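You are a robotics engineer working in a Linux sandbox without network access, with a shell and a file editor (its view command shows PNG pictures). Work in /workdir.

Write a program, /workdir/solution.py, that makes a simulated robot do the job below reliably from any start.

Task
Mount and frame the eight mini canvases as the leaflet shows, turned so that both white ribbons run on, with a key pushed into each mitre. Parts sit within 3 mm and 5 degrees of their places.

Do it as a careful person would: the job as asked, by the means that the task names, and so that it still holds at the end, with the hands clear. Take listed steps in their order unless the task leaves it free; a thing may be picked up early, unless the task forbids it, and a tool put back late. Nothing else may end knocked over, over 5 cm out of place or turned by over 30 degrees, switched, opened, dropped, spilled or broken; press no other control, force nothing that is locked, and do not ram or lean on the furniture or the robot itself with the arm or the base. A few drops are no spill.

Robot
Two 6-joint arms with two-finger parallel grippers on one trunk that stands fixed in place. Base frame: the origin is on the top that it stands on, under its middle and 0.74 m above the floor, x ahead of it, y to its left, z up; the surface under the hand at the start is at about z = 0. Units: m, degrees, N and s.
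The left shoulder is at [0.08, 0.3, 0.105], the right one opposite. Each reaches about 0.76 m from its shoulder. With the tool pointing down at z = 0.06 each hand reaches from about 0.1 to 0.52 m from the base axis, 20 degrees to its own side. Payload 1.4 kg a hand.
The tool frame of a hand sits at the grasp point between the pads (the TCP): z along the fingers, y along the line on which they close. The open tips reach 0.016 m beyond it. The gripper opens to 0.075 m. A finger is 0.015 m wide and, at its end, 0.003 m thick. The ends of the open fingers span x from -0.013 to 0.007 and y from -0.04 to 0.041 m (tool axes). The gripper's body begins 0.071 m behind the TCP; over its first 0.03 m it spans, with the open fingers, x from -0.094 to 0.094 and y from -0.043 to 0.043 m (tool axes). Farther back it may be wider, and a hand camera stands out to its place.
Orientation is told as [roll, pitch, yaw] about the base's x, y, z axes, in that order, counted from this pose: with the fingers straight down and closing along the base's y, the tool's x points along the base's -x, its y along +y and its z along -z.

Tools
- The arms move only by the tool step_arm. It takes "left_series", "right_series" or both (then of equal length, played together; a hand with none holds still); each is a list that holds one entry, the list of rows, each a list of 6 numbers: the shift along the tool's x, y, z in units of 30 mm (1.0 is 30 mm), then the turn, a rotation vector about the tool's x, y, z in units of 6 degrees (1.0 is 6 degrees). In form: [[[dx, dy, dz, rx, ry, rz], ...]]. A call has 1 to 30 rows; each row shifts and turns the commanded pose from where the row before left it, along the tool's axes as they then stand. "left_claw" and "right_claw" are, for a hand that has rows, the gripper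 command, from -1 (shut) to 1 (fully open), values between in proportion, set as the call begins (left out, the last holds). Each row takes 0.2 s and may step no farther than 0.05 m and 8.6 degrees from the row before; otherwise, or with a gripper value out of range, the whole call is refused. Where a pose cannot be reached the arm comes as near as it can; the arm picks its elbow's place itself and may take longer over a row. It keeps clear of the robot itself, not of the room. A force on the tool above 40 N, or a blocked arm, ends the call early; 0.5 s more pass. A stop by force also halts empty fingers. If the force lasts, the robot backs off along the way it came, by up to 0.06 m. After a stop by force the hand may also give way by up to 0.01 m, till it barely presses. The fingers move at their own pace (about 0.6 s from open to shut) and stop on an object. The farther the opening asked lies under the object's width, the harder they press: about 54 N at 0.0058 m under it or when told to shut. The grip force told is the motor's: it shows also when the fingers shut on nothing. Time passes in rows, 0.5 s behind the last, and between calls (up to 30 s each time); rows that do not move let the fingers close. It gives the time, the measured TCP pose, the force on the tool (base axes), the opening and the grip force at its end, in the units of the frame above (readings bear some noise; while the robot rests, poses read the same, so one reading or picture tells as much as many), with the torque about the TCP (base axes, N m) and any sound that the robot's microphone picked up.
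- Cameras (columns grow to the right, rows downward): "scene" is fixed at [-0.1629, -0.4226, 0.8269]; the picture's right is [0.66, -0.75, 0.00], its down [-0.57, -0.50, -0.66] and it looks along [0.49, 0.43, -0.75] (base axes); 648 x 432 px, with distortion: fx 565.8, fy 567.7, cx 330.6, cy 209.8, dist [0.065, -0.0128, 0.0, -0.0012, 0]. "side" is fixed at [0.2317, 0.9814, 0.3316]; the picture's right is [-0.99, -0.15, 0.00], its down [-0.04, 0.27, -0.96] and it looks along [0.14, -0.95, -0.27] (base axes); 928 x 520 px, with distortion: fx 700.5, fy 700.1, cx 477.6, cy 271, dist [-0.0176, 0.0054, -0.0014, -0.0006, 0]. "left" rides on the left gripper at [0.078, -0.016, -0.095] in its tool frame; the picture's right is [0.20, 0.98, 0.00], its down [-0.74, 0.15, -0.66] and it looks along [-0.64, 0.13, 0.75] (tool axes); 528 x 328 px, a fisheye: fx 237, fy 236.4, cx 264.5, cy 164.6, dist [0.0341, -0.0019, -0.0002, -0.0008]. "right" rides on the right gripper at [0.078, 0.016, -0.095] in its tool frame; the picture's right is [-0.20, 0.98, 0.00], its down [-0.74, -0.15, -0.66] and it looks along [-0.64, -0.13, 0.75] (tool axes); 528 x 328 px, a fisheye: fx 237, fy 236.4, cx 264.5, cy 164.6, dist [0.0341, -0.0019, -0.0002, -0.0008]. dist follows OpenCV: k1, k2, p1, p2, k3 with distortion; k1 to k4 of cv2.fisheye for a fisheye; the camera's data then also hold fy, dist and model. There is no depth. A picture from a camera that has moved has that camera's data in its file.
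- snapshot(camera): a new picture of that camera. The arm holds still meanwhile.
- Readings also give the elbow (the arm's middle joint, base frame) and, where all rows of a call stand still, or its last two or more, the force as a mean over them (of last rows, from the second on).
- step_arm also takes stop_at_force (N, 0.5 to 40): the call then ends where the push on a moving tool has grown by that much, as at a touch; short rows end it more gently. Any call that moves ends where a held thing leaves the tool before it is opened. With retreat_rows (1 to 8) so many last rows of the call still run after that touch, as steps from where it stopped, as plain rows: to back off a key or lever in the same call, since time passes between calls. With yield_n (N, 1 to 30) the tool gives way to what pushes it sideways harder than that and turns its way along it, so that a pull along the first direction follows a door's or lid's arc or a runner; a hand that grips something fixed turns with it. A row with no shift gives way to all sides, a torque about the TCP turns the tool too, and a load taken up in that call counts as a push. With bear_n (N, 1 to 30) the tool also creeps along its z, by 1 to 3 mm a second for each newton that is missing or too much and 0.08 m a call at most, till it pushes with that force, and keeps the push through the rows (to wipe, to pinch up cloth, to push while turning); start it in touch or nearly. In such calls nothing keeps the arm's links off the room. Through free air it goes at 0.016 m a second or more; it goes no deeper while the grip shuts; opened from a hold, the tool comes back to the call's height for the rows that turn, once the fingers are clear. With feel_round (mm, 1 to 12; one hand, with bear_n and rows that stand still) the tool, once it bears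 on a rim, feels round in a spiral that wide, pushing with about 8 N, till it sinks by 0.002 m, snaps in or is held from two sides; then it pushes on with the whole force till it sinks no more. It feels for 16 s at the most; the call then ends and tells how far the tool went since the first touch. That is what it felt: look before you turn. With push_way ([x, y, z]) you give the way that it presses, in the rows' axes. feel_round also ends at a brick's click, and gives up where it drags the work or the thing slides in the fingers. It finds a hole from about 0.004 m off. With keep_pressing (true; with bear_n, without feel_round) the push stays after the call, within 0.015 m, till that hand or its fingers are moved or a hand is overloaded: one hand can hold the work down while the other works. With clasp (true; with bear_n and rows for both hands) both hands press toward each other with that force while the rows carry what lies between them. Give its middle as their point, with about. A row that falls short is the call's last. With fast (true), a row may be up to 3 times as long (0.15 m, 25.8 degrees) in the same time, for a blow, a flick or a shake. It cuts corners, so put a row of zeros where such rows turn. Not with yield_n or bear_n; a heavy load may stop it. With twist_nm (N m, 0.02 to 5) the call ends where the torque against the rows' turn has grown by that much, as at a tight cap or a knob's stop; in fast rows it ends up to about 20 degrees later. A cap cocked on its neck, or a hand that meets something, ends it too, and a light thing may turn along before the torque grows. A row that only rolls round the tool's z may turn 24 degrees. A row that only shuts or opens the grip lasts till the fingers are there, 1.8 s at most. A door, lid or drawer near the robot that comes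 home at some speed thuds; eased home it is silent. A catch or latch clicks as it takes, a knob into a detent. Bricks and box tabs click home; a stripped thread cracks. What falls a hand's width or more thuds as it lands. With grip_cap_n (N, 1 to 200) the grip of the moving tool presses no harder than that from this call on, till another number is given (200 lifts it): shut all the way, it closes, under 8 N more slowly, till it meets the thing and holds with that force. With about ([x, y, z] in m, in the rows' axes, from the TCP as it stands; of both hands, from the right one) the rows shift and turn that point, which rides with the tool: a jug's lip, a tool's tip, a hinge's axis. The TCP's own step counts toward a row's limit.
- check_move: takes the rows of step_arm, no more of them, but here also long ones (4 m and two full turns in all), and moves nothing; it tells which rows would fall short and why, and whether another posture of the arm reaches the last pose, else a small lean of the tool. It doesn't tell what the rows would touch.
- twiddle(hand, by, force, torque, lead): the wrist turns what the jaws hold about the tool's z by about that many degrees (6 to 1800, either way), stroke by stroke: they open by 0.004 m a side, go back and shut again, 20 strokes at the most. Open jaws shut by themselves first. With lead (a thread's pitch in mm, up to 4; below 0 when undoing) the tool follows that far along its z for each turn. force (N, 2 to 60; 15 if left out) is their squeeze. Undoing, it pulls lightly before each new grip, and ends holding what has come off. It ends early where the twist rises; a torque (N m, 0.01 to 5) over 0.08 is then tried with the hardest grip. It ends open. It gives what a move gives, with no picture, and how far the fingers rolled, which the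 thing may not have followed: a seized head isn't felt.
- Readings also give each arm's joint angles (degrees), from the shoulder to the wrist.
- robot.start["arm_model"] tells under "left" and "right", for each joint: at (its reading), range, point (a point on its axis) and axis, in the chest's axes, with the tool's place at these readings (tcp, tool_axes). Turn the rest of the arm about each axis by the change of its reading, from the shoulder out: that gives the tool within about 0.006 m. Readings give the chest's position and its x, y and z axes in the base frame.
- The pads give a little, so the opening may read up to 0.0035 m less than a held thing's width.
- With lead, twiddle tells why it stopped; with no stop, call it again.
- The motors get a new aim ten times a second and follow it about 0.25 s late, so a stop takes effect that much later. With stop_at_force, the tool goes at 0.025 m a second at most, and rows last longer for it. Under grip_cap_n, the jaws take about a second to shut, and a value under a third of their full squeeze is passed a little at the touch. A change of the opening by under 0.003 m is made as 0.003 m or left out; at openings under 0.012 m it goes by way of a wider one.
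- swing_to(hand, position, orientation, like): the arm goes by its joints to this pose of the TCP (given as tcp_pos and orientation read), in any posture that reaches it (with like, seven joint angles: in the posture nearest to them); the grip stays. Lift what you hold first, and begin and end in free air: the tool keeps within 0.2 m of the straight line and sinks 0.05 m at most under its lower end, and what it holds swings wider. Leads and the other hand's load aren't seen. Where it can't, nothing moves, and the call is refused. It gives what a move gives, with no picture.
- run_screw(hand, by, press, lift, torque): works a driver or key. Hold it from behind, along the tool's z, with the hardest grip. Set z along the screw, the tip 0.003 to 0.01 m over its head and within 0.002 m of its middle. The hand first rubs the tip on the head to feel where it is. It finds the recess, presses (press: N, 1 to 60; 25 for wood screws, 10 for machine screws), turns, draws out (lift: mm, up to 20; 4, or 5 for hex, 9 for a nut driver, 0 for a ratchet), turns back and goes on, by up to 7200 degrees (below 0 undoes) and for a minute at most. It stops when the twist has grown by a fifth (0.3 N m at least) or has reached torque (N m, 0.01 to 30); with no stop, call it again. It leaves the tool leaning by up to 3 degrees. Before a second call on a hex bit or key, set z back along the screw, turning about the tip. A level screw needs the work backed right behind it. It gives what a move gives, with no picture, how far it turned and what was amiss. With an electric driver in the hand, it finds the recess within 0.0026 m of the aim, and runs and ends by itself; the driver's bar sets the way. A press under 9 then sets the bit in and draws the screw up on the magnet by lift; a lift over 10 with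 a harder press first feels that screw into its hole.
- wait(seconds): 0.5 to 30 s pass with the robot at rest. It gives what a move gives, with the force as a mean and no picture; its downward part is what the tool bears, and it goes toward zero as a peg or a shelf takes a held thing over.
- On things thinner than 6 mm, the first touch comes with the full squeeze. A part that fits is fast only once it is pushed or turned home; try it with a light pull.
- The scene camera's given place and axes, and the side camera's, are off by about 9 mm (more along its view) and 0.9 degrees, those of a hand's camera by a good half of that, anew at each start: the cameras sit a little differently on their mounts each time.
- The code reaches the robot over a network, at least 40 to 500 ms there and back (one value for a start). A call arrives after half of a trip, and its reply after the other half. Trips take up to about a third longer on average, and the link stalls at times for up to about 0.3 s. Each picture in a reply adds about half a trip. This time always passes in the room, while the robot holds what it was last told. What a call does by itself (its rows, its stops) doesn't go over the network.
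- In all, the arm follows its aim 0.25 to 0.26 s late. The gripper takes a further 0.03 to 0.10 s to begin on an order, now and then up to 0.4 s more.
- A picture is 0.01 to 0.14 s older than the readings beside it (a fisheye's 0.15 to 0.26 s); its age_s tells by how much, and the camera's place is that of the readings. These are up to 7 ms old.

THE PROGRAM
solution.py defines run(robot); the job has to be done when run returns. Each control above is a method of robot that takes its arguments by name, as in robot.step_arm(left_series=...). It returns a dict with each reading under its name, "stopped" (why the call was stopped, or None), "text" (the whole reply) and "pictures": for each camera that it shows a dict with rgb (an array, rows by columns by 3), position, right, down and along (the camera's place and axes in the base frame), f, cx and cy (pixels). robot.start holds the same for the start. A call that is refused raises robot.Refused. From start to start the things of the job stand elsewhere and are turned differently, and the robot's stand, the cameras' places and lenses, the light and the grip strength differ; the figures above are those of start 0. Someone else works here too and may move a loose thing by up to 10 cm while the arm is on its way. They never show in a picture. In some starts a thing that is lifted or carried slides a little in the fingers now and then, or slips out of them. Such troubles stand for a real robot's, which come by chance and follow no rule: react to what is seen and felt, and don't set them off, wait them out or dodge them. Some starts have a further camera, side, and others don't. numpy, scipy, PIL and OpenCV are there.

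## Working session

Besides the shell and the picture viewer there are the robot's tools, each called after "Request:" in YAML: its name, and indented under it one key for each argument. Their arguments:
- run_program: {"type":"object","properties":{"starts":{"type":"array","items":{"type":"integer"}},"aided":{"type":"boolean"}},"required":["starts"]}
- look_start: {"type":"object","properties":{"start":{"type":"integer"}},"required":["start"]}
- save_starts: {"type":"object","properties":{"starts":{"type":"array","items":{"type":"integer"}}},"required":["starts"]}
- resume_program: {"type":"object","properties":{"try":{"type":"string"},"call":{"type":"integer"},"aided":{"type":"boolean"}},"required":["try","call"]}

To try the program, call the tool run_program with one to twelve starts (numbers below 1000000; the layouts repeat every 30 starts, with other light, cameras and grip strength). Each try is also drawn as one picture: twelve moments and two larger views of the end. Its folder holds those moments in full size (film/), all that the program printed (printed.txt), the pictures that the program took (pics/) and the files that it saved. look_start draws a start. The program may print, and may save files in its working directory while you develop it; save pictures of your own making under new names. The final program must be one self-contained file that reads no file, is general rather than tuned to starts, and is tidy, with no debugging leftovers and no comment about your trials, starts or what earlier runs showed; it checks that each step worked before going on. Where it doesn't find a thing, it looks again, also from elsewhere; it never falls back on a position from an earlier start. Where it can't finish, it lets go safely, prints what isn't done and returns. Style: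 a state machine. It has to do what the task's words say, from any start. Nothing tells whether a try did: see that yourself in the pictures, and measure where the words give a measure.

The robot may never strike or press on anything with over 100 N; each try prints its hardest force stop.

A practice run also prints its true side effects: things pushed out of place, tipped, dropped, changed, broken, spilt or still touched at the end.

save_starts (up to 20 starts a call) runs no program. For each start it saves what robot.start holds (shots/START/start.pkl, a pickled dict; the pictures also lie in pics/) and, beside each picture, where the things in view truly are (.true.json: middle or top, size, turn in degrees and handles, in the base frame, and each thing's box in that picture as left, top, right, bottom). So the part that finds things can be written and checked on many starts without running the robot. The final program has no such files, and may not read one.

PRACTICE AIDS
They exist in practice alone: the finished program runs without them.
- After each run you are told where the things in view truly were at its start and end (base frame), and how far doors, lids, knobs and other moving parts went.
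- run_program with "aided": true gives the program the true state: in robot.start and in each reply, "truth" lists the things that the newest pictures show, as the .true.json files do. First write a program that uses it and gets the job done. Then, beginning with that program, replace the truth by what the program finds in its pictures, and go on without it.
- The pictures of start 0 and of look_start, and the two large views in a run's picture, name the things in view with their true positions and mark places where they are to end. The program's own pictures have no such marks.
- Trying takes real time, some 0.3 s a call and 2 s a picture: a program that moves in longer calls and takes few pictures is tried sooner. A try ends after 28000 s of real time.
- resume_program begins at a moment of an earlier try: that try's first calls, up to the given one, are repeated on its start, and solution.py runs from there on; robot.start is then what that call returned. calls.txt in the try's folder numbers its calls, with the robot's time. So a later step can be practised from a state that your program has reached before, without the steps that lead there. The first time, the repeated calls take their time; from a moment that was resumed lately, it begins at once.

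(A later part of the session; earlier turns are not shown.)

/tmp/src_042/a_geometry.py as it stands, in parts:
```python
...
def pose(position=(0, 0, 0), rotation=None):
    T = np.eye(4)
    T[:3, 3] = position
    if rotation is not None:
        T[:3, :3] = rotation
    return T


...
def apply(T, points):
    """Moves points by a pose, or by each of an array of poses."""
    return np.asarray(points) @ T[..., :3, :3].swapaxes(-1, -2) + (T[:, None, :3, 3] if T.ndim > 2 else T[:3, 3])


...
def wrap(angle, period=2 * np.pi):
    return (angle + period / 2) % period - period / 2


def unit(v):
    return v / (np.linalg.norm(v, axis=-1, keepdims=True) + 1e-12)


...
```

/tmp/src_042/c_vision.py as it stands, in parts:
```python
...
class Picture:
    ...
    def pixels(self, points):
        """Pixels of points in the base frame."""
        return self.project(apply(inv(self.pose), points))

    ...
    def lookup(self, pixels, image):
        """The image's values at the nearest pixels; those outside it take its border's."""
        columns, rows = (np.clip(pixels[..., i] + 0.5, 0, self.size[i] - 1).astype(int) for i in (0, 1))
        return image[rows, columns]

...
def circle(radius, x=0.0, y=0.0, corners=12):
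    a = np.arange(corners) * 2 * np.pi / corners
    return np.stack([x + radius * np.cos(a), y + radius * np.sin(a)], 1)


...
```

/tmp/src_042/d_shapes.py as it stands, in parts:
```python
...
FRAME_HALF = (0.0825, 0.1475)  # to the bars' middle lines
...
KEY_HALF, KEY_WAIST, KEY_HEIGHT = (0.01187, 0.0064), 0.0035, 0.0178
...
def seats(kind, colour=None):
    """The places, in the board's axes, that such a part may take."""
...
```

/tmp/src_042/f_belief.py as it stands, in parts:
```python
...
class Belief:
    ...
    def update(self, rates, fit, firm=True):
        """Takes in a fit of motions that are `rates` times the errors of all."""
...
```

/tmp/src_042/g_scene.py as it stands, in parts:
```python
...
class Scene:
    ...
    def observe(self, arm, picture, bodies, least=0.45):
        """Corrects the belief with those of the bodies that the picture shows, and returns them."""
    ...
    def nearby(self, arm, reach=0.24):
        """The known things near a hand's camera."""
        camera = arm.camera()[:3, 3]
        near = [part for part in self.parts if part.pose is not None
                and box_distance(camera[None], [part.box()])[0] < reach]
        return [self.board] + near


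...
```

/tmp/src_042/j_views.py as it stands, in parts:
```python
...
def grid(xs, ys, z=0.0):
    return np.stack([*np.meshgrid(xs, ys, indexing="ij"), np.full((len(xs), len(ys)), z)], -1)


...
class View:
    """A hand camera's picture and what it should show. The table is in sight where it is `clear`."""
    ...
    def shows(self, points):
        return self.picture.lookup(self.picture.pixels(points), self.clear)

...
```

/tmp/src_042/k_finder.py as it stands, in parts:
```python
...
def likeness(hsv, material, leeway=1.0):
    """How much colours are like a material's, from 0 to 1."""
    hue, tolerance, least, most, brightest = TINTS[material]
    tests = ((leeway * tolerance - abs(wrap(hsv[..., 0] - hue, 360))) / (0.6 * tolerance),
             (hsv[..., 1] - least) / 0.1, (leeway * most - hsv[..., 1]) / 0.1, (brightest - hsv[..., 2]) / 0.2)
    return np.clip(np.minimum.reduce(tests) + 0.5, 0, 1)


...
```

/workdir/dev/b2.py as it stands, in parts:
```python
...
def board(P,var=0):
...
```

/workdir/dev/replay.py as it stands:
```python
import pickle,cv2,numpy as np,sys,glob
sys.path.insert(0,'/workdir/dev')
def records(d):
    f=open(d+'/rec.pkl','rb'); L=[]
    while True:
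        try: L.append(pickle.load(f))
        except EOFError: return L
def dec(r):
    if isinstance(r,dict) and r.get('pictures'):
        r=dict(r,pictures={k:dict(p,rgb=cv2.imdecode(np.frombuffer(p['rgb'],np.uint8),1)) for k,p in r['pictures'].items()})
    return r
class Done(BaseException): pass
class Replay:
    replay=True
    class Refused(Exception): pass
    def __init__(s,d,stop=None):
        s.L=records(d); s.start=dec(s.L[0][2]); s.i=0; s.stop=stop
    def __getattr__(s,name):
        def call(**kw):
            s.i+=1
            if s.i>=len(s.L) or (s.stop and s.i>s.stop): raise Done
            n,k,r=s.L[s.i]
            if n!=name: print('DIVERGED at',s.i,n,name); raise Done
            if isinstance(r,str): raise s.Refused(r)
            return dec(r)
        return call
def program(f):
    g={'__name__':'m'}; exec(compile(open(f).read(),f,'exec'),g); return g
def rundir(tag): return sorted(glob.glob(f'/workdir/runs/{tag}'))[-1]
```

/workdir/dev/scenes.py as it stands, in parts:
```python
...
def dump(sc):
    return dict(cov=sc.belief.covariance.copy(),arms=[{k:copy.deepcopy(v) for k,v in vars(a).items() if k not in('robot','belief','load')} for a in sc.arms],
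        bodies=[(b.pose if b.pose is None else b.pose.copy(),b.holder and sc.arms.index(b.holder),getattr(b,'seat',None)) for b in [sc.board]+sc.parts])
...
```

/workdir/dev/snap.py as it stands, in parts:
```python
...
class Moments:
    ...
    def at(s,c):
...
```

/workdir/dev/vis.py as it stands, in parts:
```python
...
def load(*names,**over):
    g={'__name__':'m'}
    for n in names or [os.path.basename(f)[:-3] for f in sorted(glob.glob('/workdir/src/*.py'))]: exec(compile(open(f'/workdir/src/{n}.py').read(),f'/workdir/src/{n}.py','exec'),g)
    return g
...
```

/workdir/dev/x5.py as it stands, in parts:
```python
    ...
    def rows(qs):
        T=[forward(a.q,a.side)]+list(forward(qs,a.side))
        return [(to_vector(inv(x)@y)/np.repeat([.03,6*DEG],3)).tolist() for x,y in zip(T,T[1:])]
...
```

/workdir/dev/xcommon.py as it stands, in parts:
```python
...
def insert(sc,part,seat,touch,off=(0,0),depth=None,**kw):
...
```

View /workdir/v/a.png

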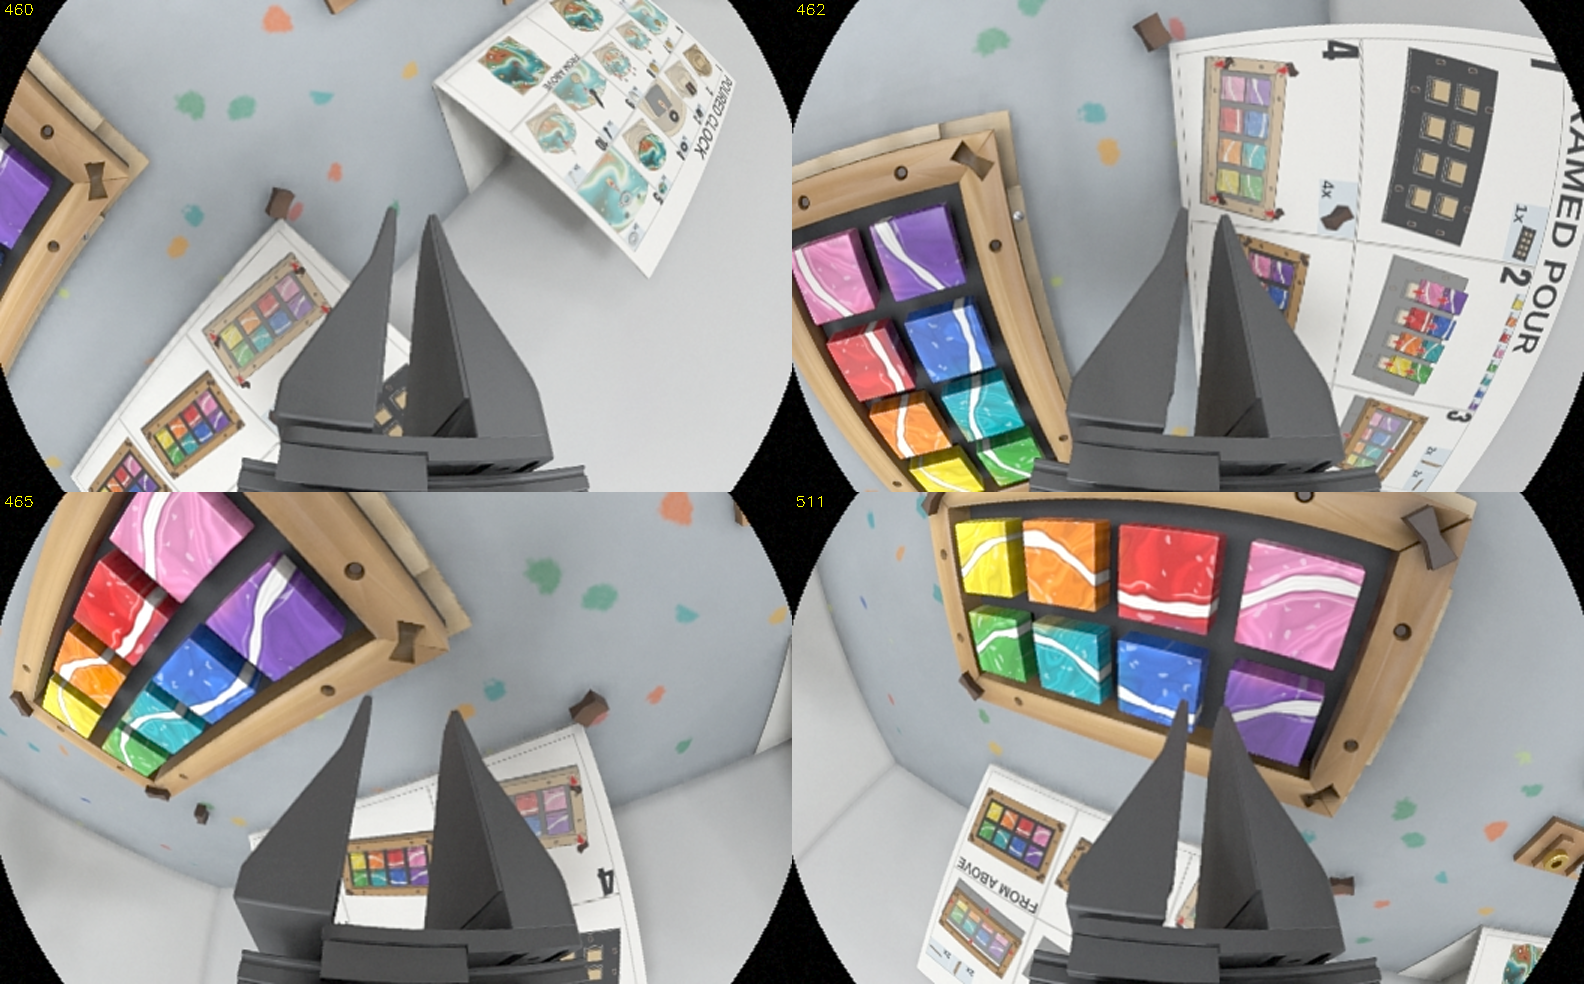

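```bash
cd /workdir/dev; export OMP_NUM_THREADS=1 OPENBLAS_NUM_THREADS=1; ls -d ../runs/*/snaps.pkl | wc -l; ls -d ../runs/*/snaps.pkl | cut -d/ -f3 | tr '\n' ' '; cat > /tmp/k1.py <<'E'
import sys,time; sys.path.insert(0,'/workdir/dev')
from snap import *
from vis import *
g=load(); globals().update(g); rows=[]
for tag in sys.argv[2:]:
    try: M=Moments(g,tag)
    except Exception as e: print(tag,e); continue
    for c,st in M.S.items():
        if any(s is None for _,s,_ in st['parts'][:12]) or 'take_in' not in st['stack']: continue
        if any(h for _,_,h in st['parts']): continue
        sc,arm,pic,part,st=M.at(c); sc.observe(arm,pic,sc.nearby(arm,.3)); view=View(sc,arm,pic); eye=pic.pose[:3,3]
        for seat in seats('key')[::2]:
            T=sc.board.pose@seat
            full=any(p.kind=='key' and p.seat is not None and np.linalg.norm((p.seat-seat)[:3,3])<.01 for p in sc.parts)
            if tag=='042_start294' and c>460 and seat[0,3]>0 and seat[1,3]>0: full=False
            top=grid(*(np.linspace(-0.5,0.5,7)*h for h in KEY_HALF),KEY_HEIGHT).reshape(-1,3); P=apply(T,top)
            d=np.linalg.norm(P[0]-eye)
            if view.shows(P).mean()<.9 or d>.4: continue
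            col=pic.lookup(pic.pixels(P),view.hsv)
            W=apply(T,np.array([(s*x,y,0.01) for s in (1,-1) for x in (.018,.022,.026) for y in (-.003,0,.003)]))
            # wood along both bars
            bt=sc.board.pose; sx,sy=np.sign(seat[:2,3])
            W=apply(bt,[(sx*(FRAME_HALF[0]+a),sy*(FRAME_HALF[1]-b),.034) for a in (-.005,0,.005) for b in (.025,.03,.035)]+[(sx*(FRAME_HALF[0]-b),sy*(FRAME_HALF[1]+a),.034) for a in (-.005,0,.005) for b in (.025,.03,.035)])
            w=pic.lookup(pic.pixels(W),view.hsv)[view.shows(W)]
            if len(w)<4: continue
            k=col.copy(); k[:,0]=wrap(k[:,0],360)
            u=pic.pixels(P.mean(0)[None])[0].astype(int); im=np.pad(pic.rgb,((30,30),(30,30),(0,0)))[u[1]:u[1]+60,u[0]:u[0]+60].astype(np.uint8)
            rows.append(dict(tag=tag,c=c,full=full,d=d,up=unit(eye-P[0])[2],like=likeness(col,'key').mean(),k=np.median(k,0),w=np.median(w,0),col=k,im=im))
pickle.dump(rows,open(sys.argv[1],'wb')); print(len(rows))
E
T=($(ls -d ../runs/0[234]*/snaps.pkl | cut -d/ -f3)); n=${#T[@]}; time (timeout 400 python /tmp/k1.py /tmp/k1a.pkl ${T[@]:0:$((n/2))} & timeout 400 python /tmp/k1.py /tmp/k1b.pkl ${T[@]:$((n/2))}; wait)
```

```text
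38
016_start0 016_start13 016_start18 016_start29 016_start5 016_start9 018_start9 019_start61 019_start62 019_start63 019_start65 019_start67 019_start75 019_start76 019_start78 019_start84 019_start87 019_start89 020_start65 020_start73 020_start78 020_start84 022_start103 022_start108 022_start114 022_start71 022_start79 025_start152 025_start157 025_start168 028_start185 033_start243 034_start243 035_start274 035_start277 036_start277 042_start294 042_start296 120
140
real	0m42.648s
user	1m9.952s
sys	0m1.903s
```

```bash
cd /workdir/dev; export OMP_NUM_THREADS=1 OPENBLAS_NUM_THREADS=1; cat > /tmp/k2.py <<'E'
import pickle,numpy as np,cv2
R=pickle.load(open('/tmp/k1a.pkl','rb'))+pickle.load(open('/tmp/k1b.pkl','rb'))
np.set_printoptions(precision=2,suppress=True,linewidth=200)
for full in (True,False):
    S=[r for r in R if r['full']==full]; print(full,len(S))
    for n,f in (('like',lambda r:r['like']),('hue',lambda r:r['k'][0]),('dhue',lambda r:r['k'][0]-r['w'][0]),('sat',lambda r:r['k'][1]),('sat/w',lambda r:r['k'][1]/r['w'][1]),('val/w',lambda r:r['k'][2]/r['w'][2])):
        print('  ',n,np.percentile([f(r) for r in S],[0,2,10,50,90,98,100]))
W=900; im=np.full((600,W,3),255,np.uint8)
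for r in R:
    x=int((r['k'][0]-r['w'][0]+30)*W/45); y=int(600-r['k'][1]/r['w'][1]*400)
    cv2.circle(im,(x,y),4,(0,0,255) if r['full'] else (255,0,0),-1 if r['like']>.6 else 1)
for h in range(-30,15,5): cv2.putText(im,str(h),(int((h+30)*W/45),595),0,.5,(0,0,0))
for s in (.5,.75,1,1.25): cv2.putText(im,str(s),(0,int(600-s*400)),0,.5,(0,0,0))
cv2.imwrite('/workdir/v/a.png',im)
for r in R:
    if not r['full'] and r['like']>.45: print(r['tag'],r['c'],round(r['d'],2),round(r['up'],2),round(r['like'],2),r['k'],r['w'])
E
python /tmp/k2.py
```

```text
True 149
   like [0.69 0.77 0.94 0.99 1.   1.   1.  ]
   hue [17.26 18.1  19.17 21.27 22.43 23.27 25.05]
   dhue [-12.71 -12.18 -10.42  -8.81  -7.17  -6.28  -3.64]
   sat [0.19 0.21 0.25 0.35 0.42 0.45 0.48]
   sat/w [0.37 0.46 0.53 0.68 0.78 0.83 0.92]
   val/w [0.35 0.4  0.45 0.53 0.63 0.69 0.75]
False 111
   like [0.   0.   0.   0.06 0.4  0.51 0.68]
   hue [ -0.04  26.3   28.    29.64  32.08  38.66 133.75]
   dhue [-29.97  -3.82  -1.83  -0.49   1.59   4.61 102.62]
   sat [0.01 0.06 0.19 0.52 0.58 0.66 0.69]
   sat/w [0.02 0.12 0.35 1.   1.15 1.27 1.38]
   val/w [0.29 0.35 0.47 0.84 1.   1.11 1.17]
020_start73 426 0.31 0.74 0.54 [28.62  0.49  0.88] [28.91  0.52  1.04]
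022_start114 394 0.21 0.63 0.53 [27.39  0.51  0.85] [28.76  0.57  0.93]
035_start277 399 0.22 0.98 0.46 [28.48  0.51  0.66] [30.67  0.53  1.24]
042_start294 395 0.2 0.64 0.45 [27.28  0.53  0.77] [28.6   0.56  0.93]
042_start294 462 0.22 0.99 0.68 [27.33  0.48  0.57] [28.29  0.46  1.18]
```

View /workdir/v/a.png

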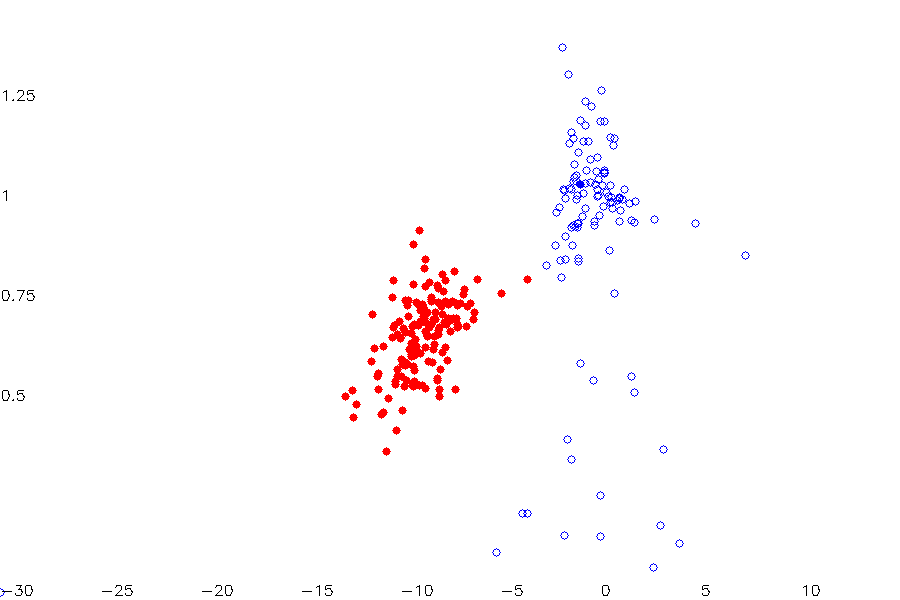

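```bash
cd /workdir; wc -l src/*; cat src/k_finder.py
```

```text
   117 src/a_geometry.py
    76 src/b_kinematics.py
   375 src/c_vision.py
   166 src/d_shapes.py
   206 src/e_arm.py
    82 src/f_belief.py
   188 src/g_scene.py
   371 src/h_planner.py
   116 src/i_hands.py
   213 src/j_views.py
   271 src/k_finder.py
   533 src/l_job.py
  2714 total
# --------------------------------------------------------------------------------------
# Finding parts by their colours and silhouettes
# --------------------------------------------------------------------------------------

TINTS = {  # hue and its tolerance (degrees), least and most saturation, most brightness (the table's is 1)
    "purple": (275, 30, 0.22, 2, 9), "blue": (222, 18, 0.25, 2, 9), "teal": (182, 18, 0.25, 2, 9),
    "green": (112, 28, 0.22, 2, 9), "pink": (330, 18, 0.18, 2, 9), "red": (0, 11, 0.3, 2, 9),
    "orange": (22, 8, 0.4, 2, 9), "yellow": (53, 11, 0.3, 2, 9),
    "bar": (31.5, 7, 0.27, 0.68, 9), "key": (18, 12, 0.12, 0.52, 0.95),
}
FALLEN = spread(4, 6)  # the covariance of a part that may lie anyhow
ROLLS = {"canvas": (0, 1, 2), "long bar": (0, 1, 3), "short bar": (0, 1, 3), "key": (0, 1)}  # that look different


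def likeness(hsv, material, leeway=1.0):
    """How much colours are like a material's, from 0 to 1."""
    hue, tolerance, least, most, brightest = TINTS[material]
    tests = ((leeway * tolerance - abs(wrap(hsv[..., 0] - hue, 360))) / (0.6 * tolerance),
             (hsv[..., 1] - least) / 0.1, (leeway * most - hsv[..., 1]) / 0.1, (brightest - hsv[..., 2]) / 0.2)
    return np.clip(np.minimum.reduce(tests) + 0.5, 0, 1)


def resting(poses, points, boxes):
    """The poses, raised or lowered till the points rest on the table or on level boxes."""
    points = apply(poses, points)
    ground = np.zeros(points.shape[:2])
    for T, half in boxes:
        over = (abs((points - T[:3, 3]) @ T[:3, :2]) < half[:2]).all(-1)
        ground = np.maximum(ground, over * (T[2, 3] + half[2]))
    poses[:, 2, 3] += (ground - points[..., 2]).max(1)
    return poses


class Finder:
    """Seeks one part in one view. `telling` marks the pixels where its colour would mean something."""

    def __init__(self, view, part):
        self.view, self.part, self.picture, self.scene = view, part, view.picture, view.scene
        self.depth, self.expected = view.foreseen(but=part)
        self.lay(part.roll)

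    def lay(self, roll):
        """Takes the part to have rolled so far. A canvas may then show its wooden back besides its own colour."""
        view, part = self.view, self.part
        part.lay(roll)
        materials = [part.material] + ["bar"] * bool(part.colour and roll)
        alike = np.max([likeness(self.expected, material, 1.6) for material in materials], 0)
        self.telling = view.clear & ~grown(view.enlarged(alike > 0.3), 3)
        likes = [likeness(view.hsv, material) * self.telling for material in materials]
        self.own, self.like = likes[0], np.max(likes, 0)

    def cover(self, poses, count, margin=0.0):
        """For the silhouette at each pose: its area in the part's colour and its telling area, in pixels."""
        _, points, normals = skin(self.part.shape, count, margin)
        seen = inv(self.picture.pose) @ poses
        points, normals = apply(seen, points), normals @ seen[:, :3, :3].swapaxes(1, 2)
        areas = np.maximum(-(points * normals).sum(-1), 0) / (points ** 2).sum(-1) ** 1.5 * self.picture.focal.prod()
        pixels = self.picture.project(points)
        return [(areas * self.picture.lookup(pixels, image)).sum(1) for image in (self.like, self.telling)]

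    def overlap(self, T):
        """The shares of the silhouette, and of a rim round it, that have the part's colour."""
        (like, area), (wider_like, wider_area) = (np.ravel(self.cover(T[None], 3000, m)) for m in (0.0, 0.005))
        return like / (area + 10), (wider_like - like) / max(wider_area - area, 0.2 * area, 10)

    def patch(self, T, points):
        """The share of these points that tell anything, and the share of those that have the part's colour."""
        pixels = self.picture.pixels(apply(T, points.reshape(-1, 3)))
        telling, like = (self.picture.lookup(pixels, image) for image in (self.telling, self.like))
        return telling.mean(), like.sum() / max(telling.sum(), 1)

    def in_sight(self, T):
        """Whether enough of the part would show to tell what it is. Of a long bar one end will do."""
        points = skin(self.part.shape, 3000, 0.005)[1]
        ends = [self.patch(T, points[points[:, 0] * sign > 0.75 * self.part.size[0]])[0] > 0.55 for sign in (1, -1)]
        shown = self.patch(T, points)[0]
        return shown > 0.55 and all(ends) or self.part.kind == "long bar" and shown > 0.68 and any(ends)

    def ends_there(self, T, least):
        """Whether the part's colour is seen to stop at so many of its ends, and to go on at none."""
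        (x, y, height), stops = self.part.size, []
        for sign in (1, -1):
            patches = [self.patch(T, grid(sign * (x + np.linspace(0.002, 0.012, 5)), np.linspace(-y, y, 7), z))
                       for z in (0, height)]
            if any(shown > 0.5 for shown, _ in patches):
                stops.append(any(shown > 0.5 and like < 0.3 for shown, like in patches))
        return all(stops) and len(stops) >= least

    def is_gone(self):
        """Whether the part would show plainly where it is believed to be, and does not."""
        T, eye = self.part.pose, self.picture.pose[:3, 3]
        points = apply(T, skin(self.part.shape, 150)[1])
        pixels, distances = self.picture.pixels(points), np.linalg.norm(points - eye, axis=1)
        unhidden = self.picture.lookup(pixels, self.view.enlarged(self.depth)) > distances - 0.01
        plain = unhidden & self.picture.lookup(pixels, self.telling) & (distances < 0.3)
        return plain.mean() > 0.6 and self.overlap(T)[0] < 0.2

    def agrees(self):
        """Whether the colours fit the believed pose."""
        inside, rim = self.overlap(self.part.pose)
        return inside > 0.2 and rim < 0.3 * inside and not self.ribbon_turn(self.part.pose)

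    def blobs(self):
        """For each patch of the part's colour that could be it, the rays (base frame) through its pixels."""
        mask = cv2.morphologyEx((self.like > 0.5).astype(np.uint8), cv2.MORPH_CLOSE,
                                np.ones((9, 9) if self.part.colour else (1, 1), np.uint8))
        count, labels, stats, _ = cv2.connectedComponentsWithStats(mask)
        eye = self.picture.pose[:3, 3]
        for label in sorted(range(1, count), key=lambda i: -stats[i, cv2.CC_STAT_AREA])[:12]:
            rays = self.picture.rays(np.argwhere(labels == label)[:, ::-1]) @ self.picture.pose[:3, :3].T
            distances = eye[2] / np.maximum(-rays[:, 2], 0.1)
            size = (distances ** 2).sum() / self.picture.focal.prod() / (4 * self.part.size[0] * self.part.size[1])
            if (self.own[labels == label] > 0.5).sum() > 45 and 0.25 < size < 7 and np.median(distances) < 0.45:
                yield rays

    def best_pose(self, rays, fallen):
        """The pose whose silhouette best covers a patch, found by random trials that narrow down."""
        chance, eye, (half, _, height) = np.random.default_rng(0), self.picture.pose[:3, 3], self.part.size
        count, n, centre = 160 if half > 0.05 else 90, 900 if fallen else 350, shift(z=height / 2)
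        rays = rays[chance.integers(len(rays), size=(2, n))]
        ends = eye + rays * ((height / 2 + fallen * chance.uniform(0, 0.035, n) - eye[2]) / rays[..., 2])[..., None]
        along = ends[1] - ends[0]
        poses = from_vectors(ends.mean(0), np.arctan2(along[:, 1:2], along[:, :1]) * (0, 0, 1))
        poses = poses @ from_vectors(chance.normal(size=(n, 1)) * (0.25 * half, 0, 0), np.zeros((n, 3)))
        boxes = [box for box in Room(self.scene, self.view.arm, [self.part]).low
                 if fallen and box_distance(ends[0, :40], [box]).min() < half + 0.02]
        support = np.vstack(skin(self.part.shape, 150)[:2]) - centre[:3, 3]
        roll, pitch = fallen * (0.12 if half > 0.05 else 0.3), fallen * 0.005 / half
        steps = np.array([0.12 * half + 0.002, 0.004, 0.004, roll, pitch, 0.005 / half])
        for scale in (1.0, 0.7, 0.5, 0.3, 0.2, 0.1):
            poses = resting(poses, support, boxes)
            like, area = self.cover(poses @ inv(centre), count)
            faults = (area - 2 * like) / (like.max() + 1) + 4 * poses[:, 2, 3] + (poses[:, 2, 2] < np.cos(48 * DEG))
            best = poses[np.argsort(faults)[:10]]
            trials = chance.normal(size=(n // 2, 6)) * steps * scale
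            trials[:, 5] += np.pi * (chance.random(n // 2) < 0.2)
            parents = best[chance.integers(10, size=n // 2)]
            poses = np.vstack([best, parents @ from_vectors(trials[:, :3], trials[:, 3:])])
        return best[0] @ inv(centre)

    def ribbon_turn(self, T):
        """By how much a canvas's pose has to be turned to have its ribbon where it shows; None if that is unclear."""
        if not self.part.colour or self.part.roll:
            return 0
        steps = np.linspace(-21, 21, 22)
        spots = grid(steps, steps, CANVAS_HEIGHT / MM)
        middle = np.polyval(np.polyfit((-25, 0, 25), RIBBONS[self.part.colour], 2), spots[..., 0])
        ribbon, scores = np.exp(-0.5 * ((spots[..., 1] - middle) / 3.5) ** 2), []
        for quarter in range(4):
            pixels = self.picture.pixels(apply(T @ turn(2, quarter * np.pi / 2), spots * MM))
            shown = self.picture.lookup(pixels, self.view.clear)
            if shown.mean() < 0.6:
                return None
            scores.append(np.corrcoef(ribbon[shown], -self.picture.lookup(pixels, self.view.hsv)[shown][:, 1])[0, 1])
        second, best = np.sort(scores)[-2:]
        return np.argmax(scores) * np.pi / 2 if best > 0.5 and best > second + 0.15 else None

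    def face_turn(self, T):
        """The like for a canvas that is not upright, to have its painted face or its bare back where that shows."""
        for angle in (0, np.pi):
            axes = T @ turn(2, angle) @ self.part.upright_axes
            facing = unit(apply(inv(axes), self.picture.pose[:3, 3]))[2]
            side = grid(*[np.linspace(-0.015, 0.015, 5)] * 2, CANVAS_HEIGHT * (facing > 0))
            painted = self.picture.lookup(self.picture.pixels(apply(axes, side)), self.own).mean() > 0.3
            if abs(facing) > 0.3 and min(self.patch(axes, side)) > 0.55 and painted == (facing > 0):
                return angle
        return None

    def slot_votes(self):
        """How plainly a bar's ends show the slots in the face that is believed to have them; below 0 in the other."""
        slot = flat(BAR_MITRE[self.part.kind], 0, 135 * DEG) @ shift(y=SLOT_INSET)
        spots = np.vstack([apply(slot, grid(np.linspace(4, 9.5, 4), np.linspace(-3, 3, 4)).reshape(-1, 3) * MM),
                           grid(slot[0, 3] - np.linspace(20, 30, 4) * MM, np.linspace(-8, 8, 4) * MM).reshape(-1, 3)])
        T, eye, votes = self.part.pose @ self.part.upright_axes, self.picture.pose[:3, 3], 0
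        for end, face in itertools.product((1, -1), repeat=2):
            points = apply(T, spots * (end, 1, 1) + (0, 0, BAR_HEIGHT * (face > 0)))
            pixels, distance = self.picture.pixels(points), np.linalg.norm(eye - points[0])
            shown = self.picture.lookup(pixels, self.view.clear & self.view.enlarged(self.depth > distance - 0.005))
            if shown.all() and distance < 0.33 and face * unit(eye - points[0]) @ T[:3, 2] > 0.62:
                inside, beside = self.picture.sample(pixels.reshape(2, -1, 2))
                wood = np.median(beside, 0)
                contrast = np.percentile(np.linalg.norm(inside - wood, axis=1), 75) / np.linalg.norm(wood)
                votes += face * np.clip((contrast - 0.24) / 0.1, -1, 1)
        return votes

    def mitre_votes(self):
        """By how many edge points a bar's mitres match better than they would if it lay end for end."""
        part, votes = self.part, 0
        for sign, T in ((1, part.pose), (-1, part.pose @ turn(2, np.pi))):
            fit = Fit(self.picture, [(part.shape, T)], FALLEN / 4, self.scene.hiding(self.view.arm, [part]))
            for outline in fit.outlines.values():
                votes += sign * ((abs(fit.errors[0]) < 1) & (abs(outline.points[:, 0]) > part.size[0] - 0.03)).sum()
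        return votes

    def orient_bar(self, fallen):
        """Only its mitres tell which way round a bar lies, and only its slots which way up a fallen one does."""
        part = self.part
        mitres = np.inf if part.roll % 2 else self.mitre_votes()
        if mitres < -15:
            part.turn_round()
        elif mitres > 12 and part.votes < 3:
            part.votes += self.slot_votes() if fallen else 1
        if part.votes < (-0.5 if part.seat is None else -2.5):
            part.turn_over()

    def fitted(self, T, covariance):
        """The pose that the picture's edges give near T, and the share of the outline that they confirm."""
        self.part.assume(T, covariance)
        _, fit = self.scene.match(self.view.arm, self.picture, [self.part])
        self.part.pose = None
        return fit.pose(), fit.shares[0]

    def is_convincing(self, T, share, level, in_sight):
        (inside, rim), room = self.overlap(T), Room(self.scene, self.view.arm)
        if not level and box_distance(apply(T, skin(self.part.shape, 150)[1]), room.low + room.tall).min() > 0.006:
            return False  # it would lean on nothing
        ends = in_sight * (1 if self.part.kind == "long bar" else 2)
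        if self.part.material == "bar" and not (inside > (0.88 if level else 0.75) and self.ends_there(T, ends)):
            return False
        if self.part.material == "bar" and not level and share > 0.68:
            return True
        if level and box_distance(apply(T, [(0, 0, 0.005)]), room.low)[0] < 0:
            return False
        return inside > 0.55 and rim < (0.2 if self.part.kind == "key" else 0.35) and share > (0.7 if level else 0.55)

    def candidates(self, fallen):
        """A fallen bar may lie among others, so that only its edges tell where it ends."""
        is_bar = self.part.material == "bar"
        for rays in self.blobs():
            T, covariance = self.best_pose(rays, fallen), FALLEN
            (inside, rim), in_sight, level = self.overlap(T), self.in_sight(T), lies_flat(T)
            if inside < 0.55 or rim > 0.6 or not (in_sight or fallen and is_bar):
                continue
            if level:
                T, covariance = flat(*T[:2, 3], yaw_of(T)), lying(3, 0.3 / self.part.size[0] ** 0.7)
            guesses = [T @ flat(slide, 0, flip) for flip in (0, np.pi)[:1 + (is_bar or self.part.roll == 1)]
                       for slide in ((0,) if in_sight else np.arange(-0.036, 0.04, 0.012))]
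            T, share = max((self.fitted(guess, covariance) for guess in guesses), key=lambda fit: fit[1])
            angle = self.face_turn(T) if self.part.colour and self.part.roll else self.ribbon_turn(T)
            if angle is not None and self.is_convincing(T, share, level, in_sight):
                yield T @ turn(2, angle), covariance, share

    def on_seats(self):
        """A fallen part may have slid onto one of its seats, where its silhouette tells little."""
        part, covariance = self.part, spread(1, 1)
        top = grid(*(np.linspace(-0.5, 0.5, 7) * half for half in part.size[:2]), part.size[2]).reshape(-1, 3)
        for seat in self.scene.free_seats(part):
            points = apply(self.scene.board.pose @ seat, top)
            colours = self.picture.lookup(self.picture.pixels(points), self.view.hsv)
            if (self.view.shows(points) * likeness(colours, part.material)).mean() > 0.6:
                T, share = self.fitted(self.scene.board.pose @ seat, covariance)
                if share > 0.7 and self.ribbon_turn(T) == 0:
                    yield T, covariance, share

    def find(self, fallen=False):
        """Tells whether the view shows the part; if so, the belief takes it in. A fallen one may lie anyhow."""
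        part = self.part
        part.pose = None
        self.lay(0)
        found = [(share + 0.1, 0, T, covariance) for T, covariance, share in (self.on_seats() if fallen else ())]
        for roll in ROLLS[part.kind] if fallen else (0,):
            self.lay(roll)
            for tilted in {False, fallen}:
                found += [(share + 0.05 * lies_flat(T), roll, T, covariance)
                          for T, covariance, share in self.candidates(tilted)]
        if found:
            _, roll, T, covariance = max(found, key=lambda candidate: candidate[0])
            part.lay(roll)
            part.assume(T, covariance)
            self.scene.observe(self.view.arm, self.picture, [part], least=0.4)
        return bool(found)
```

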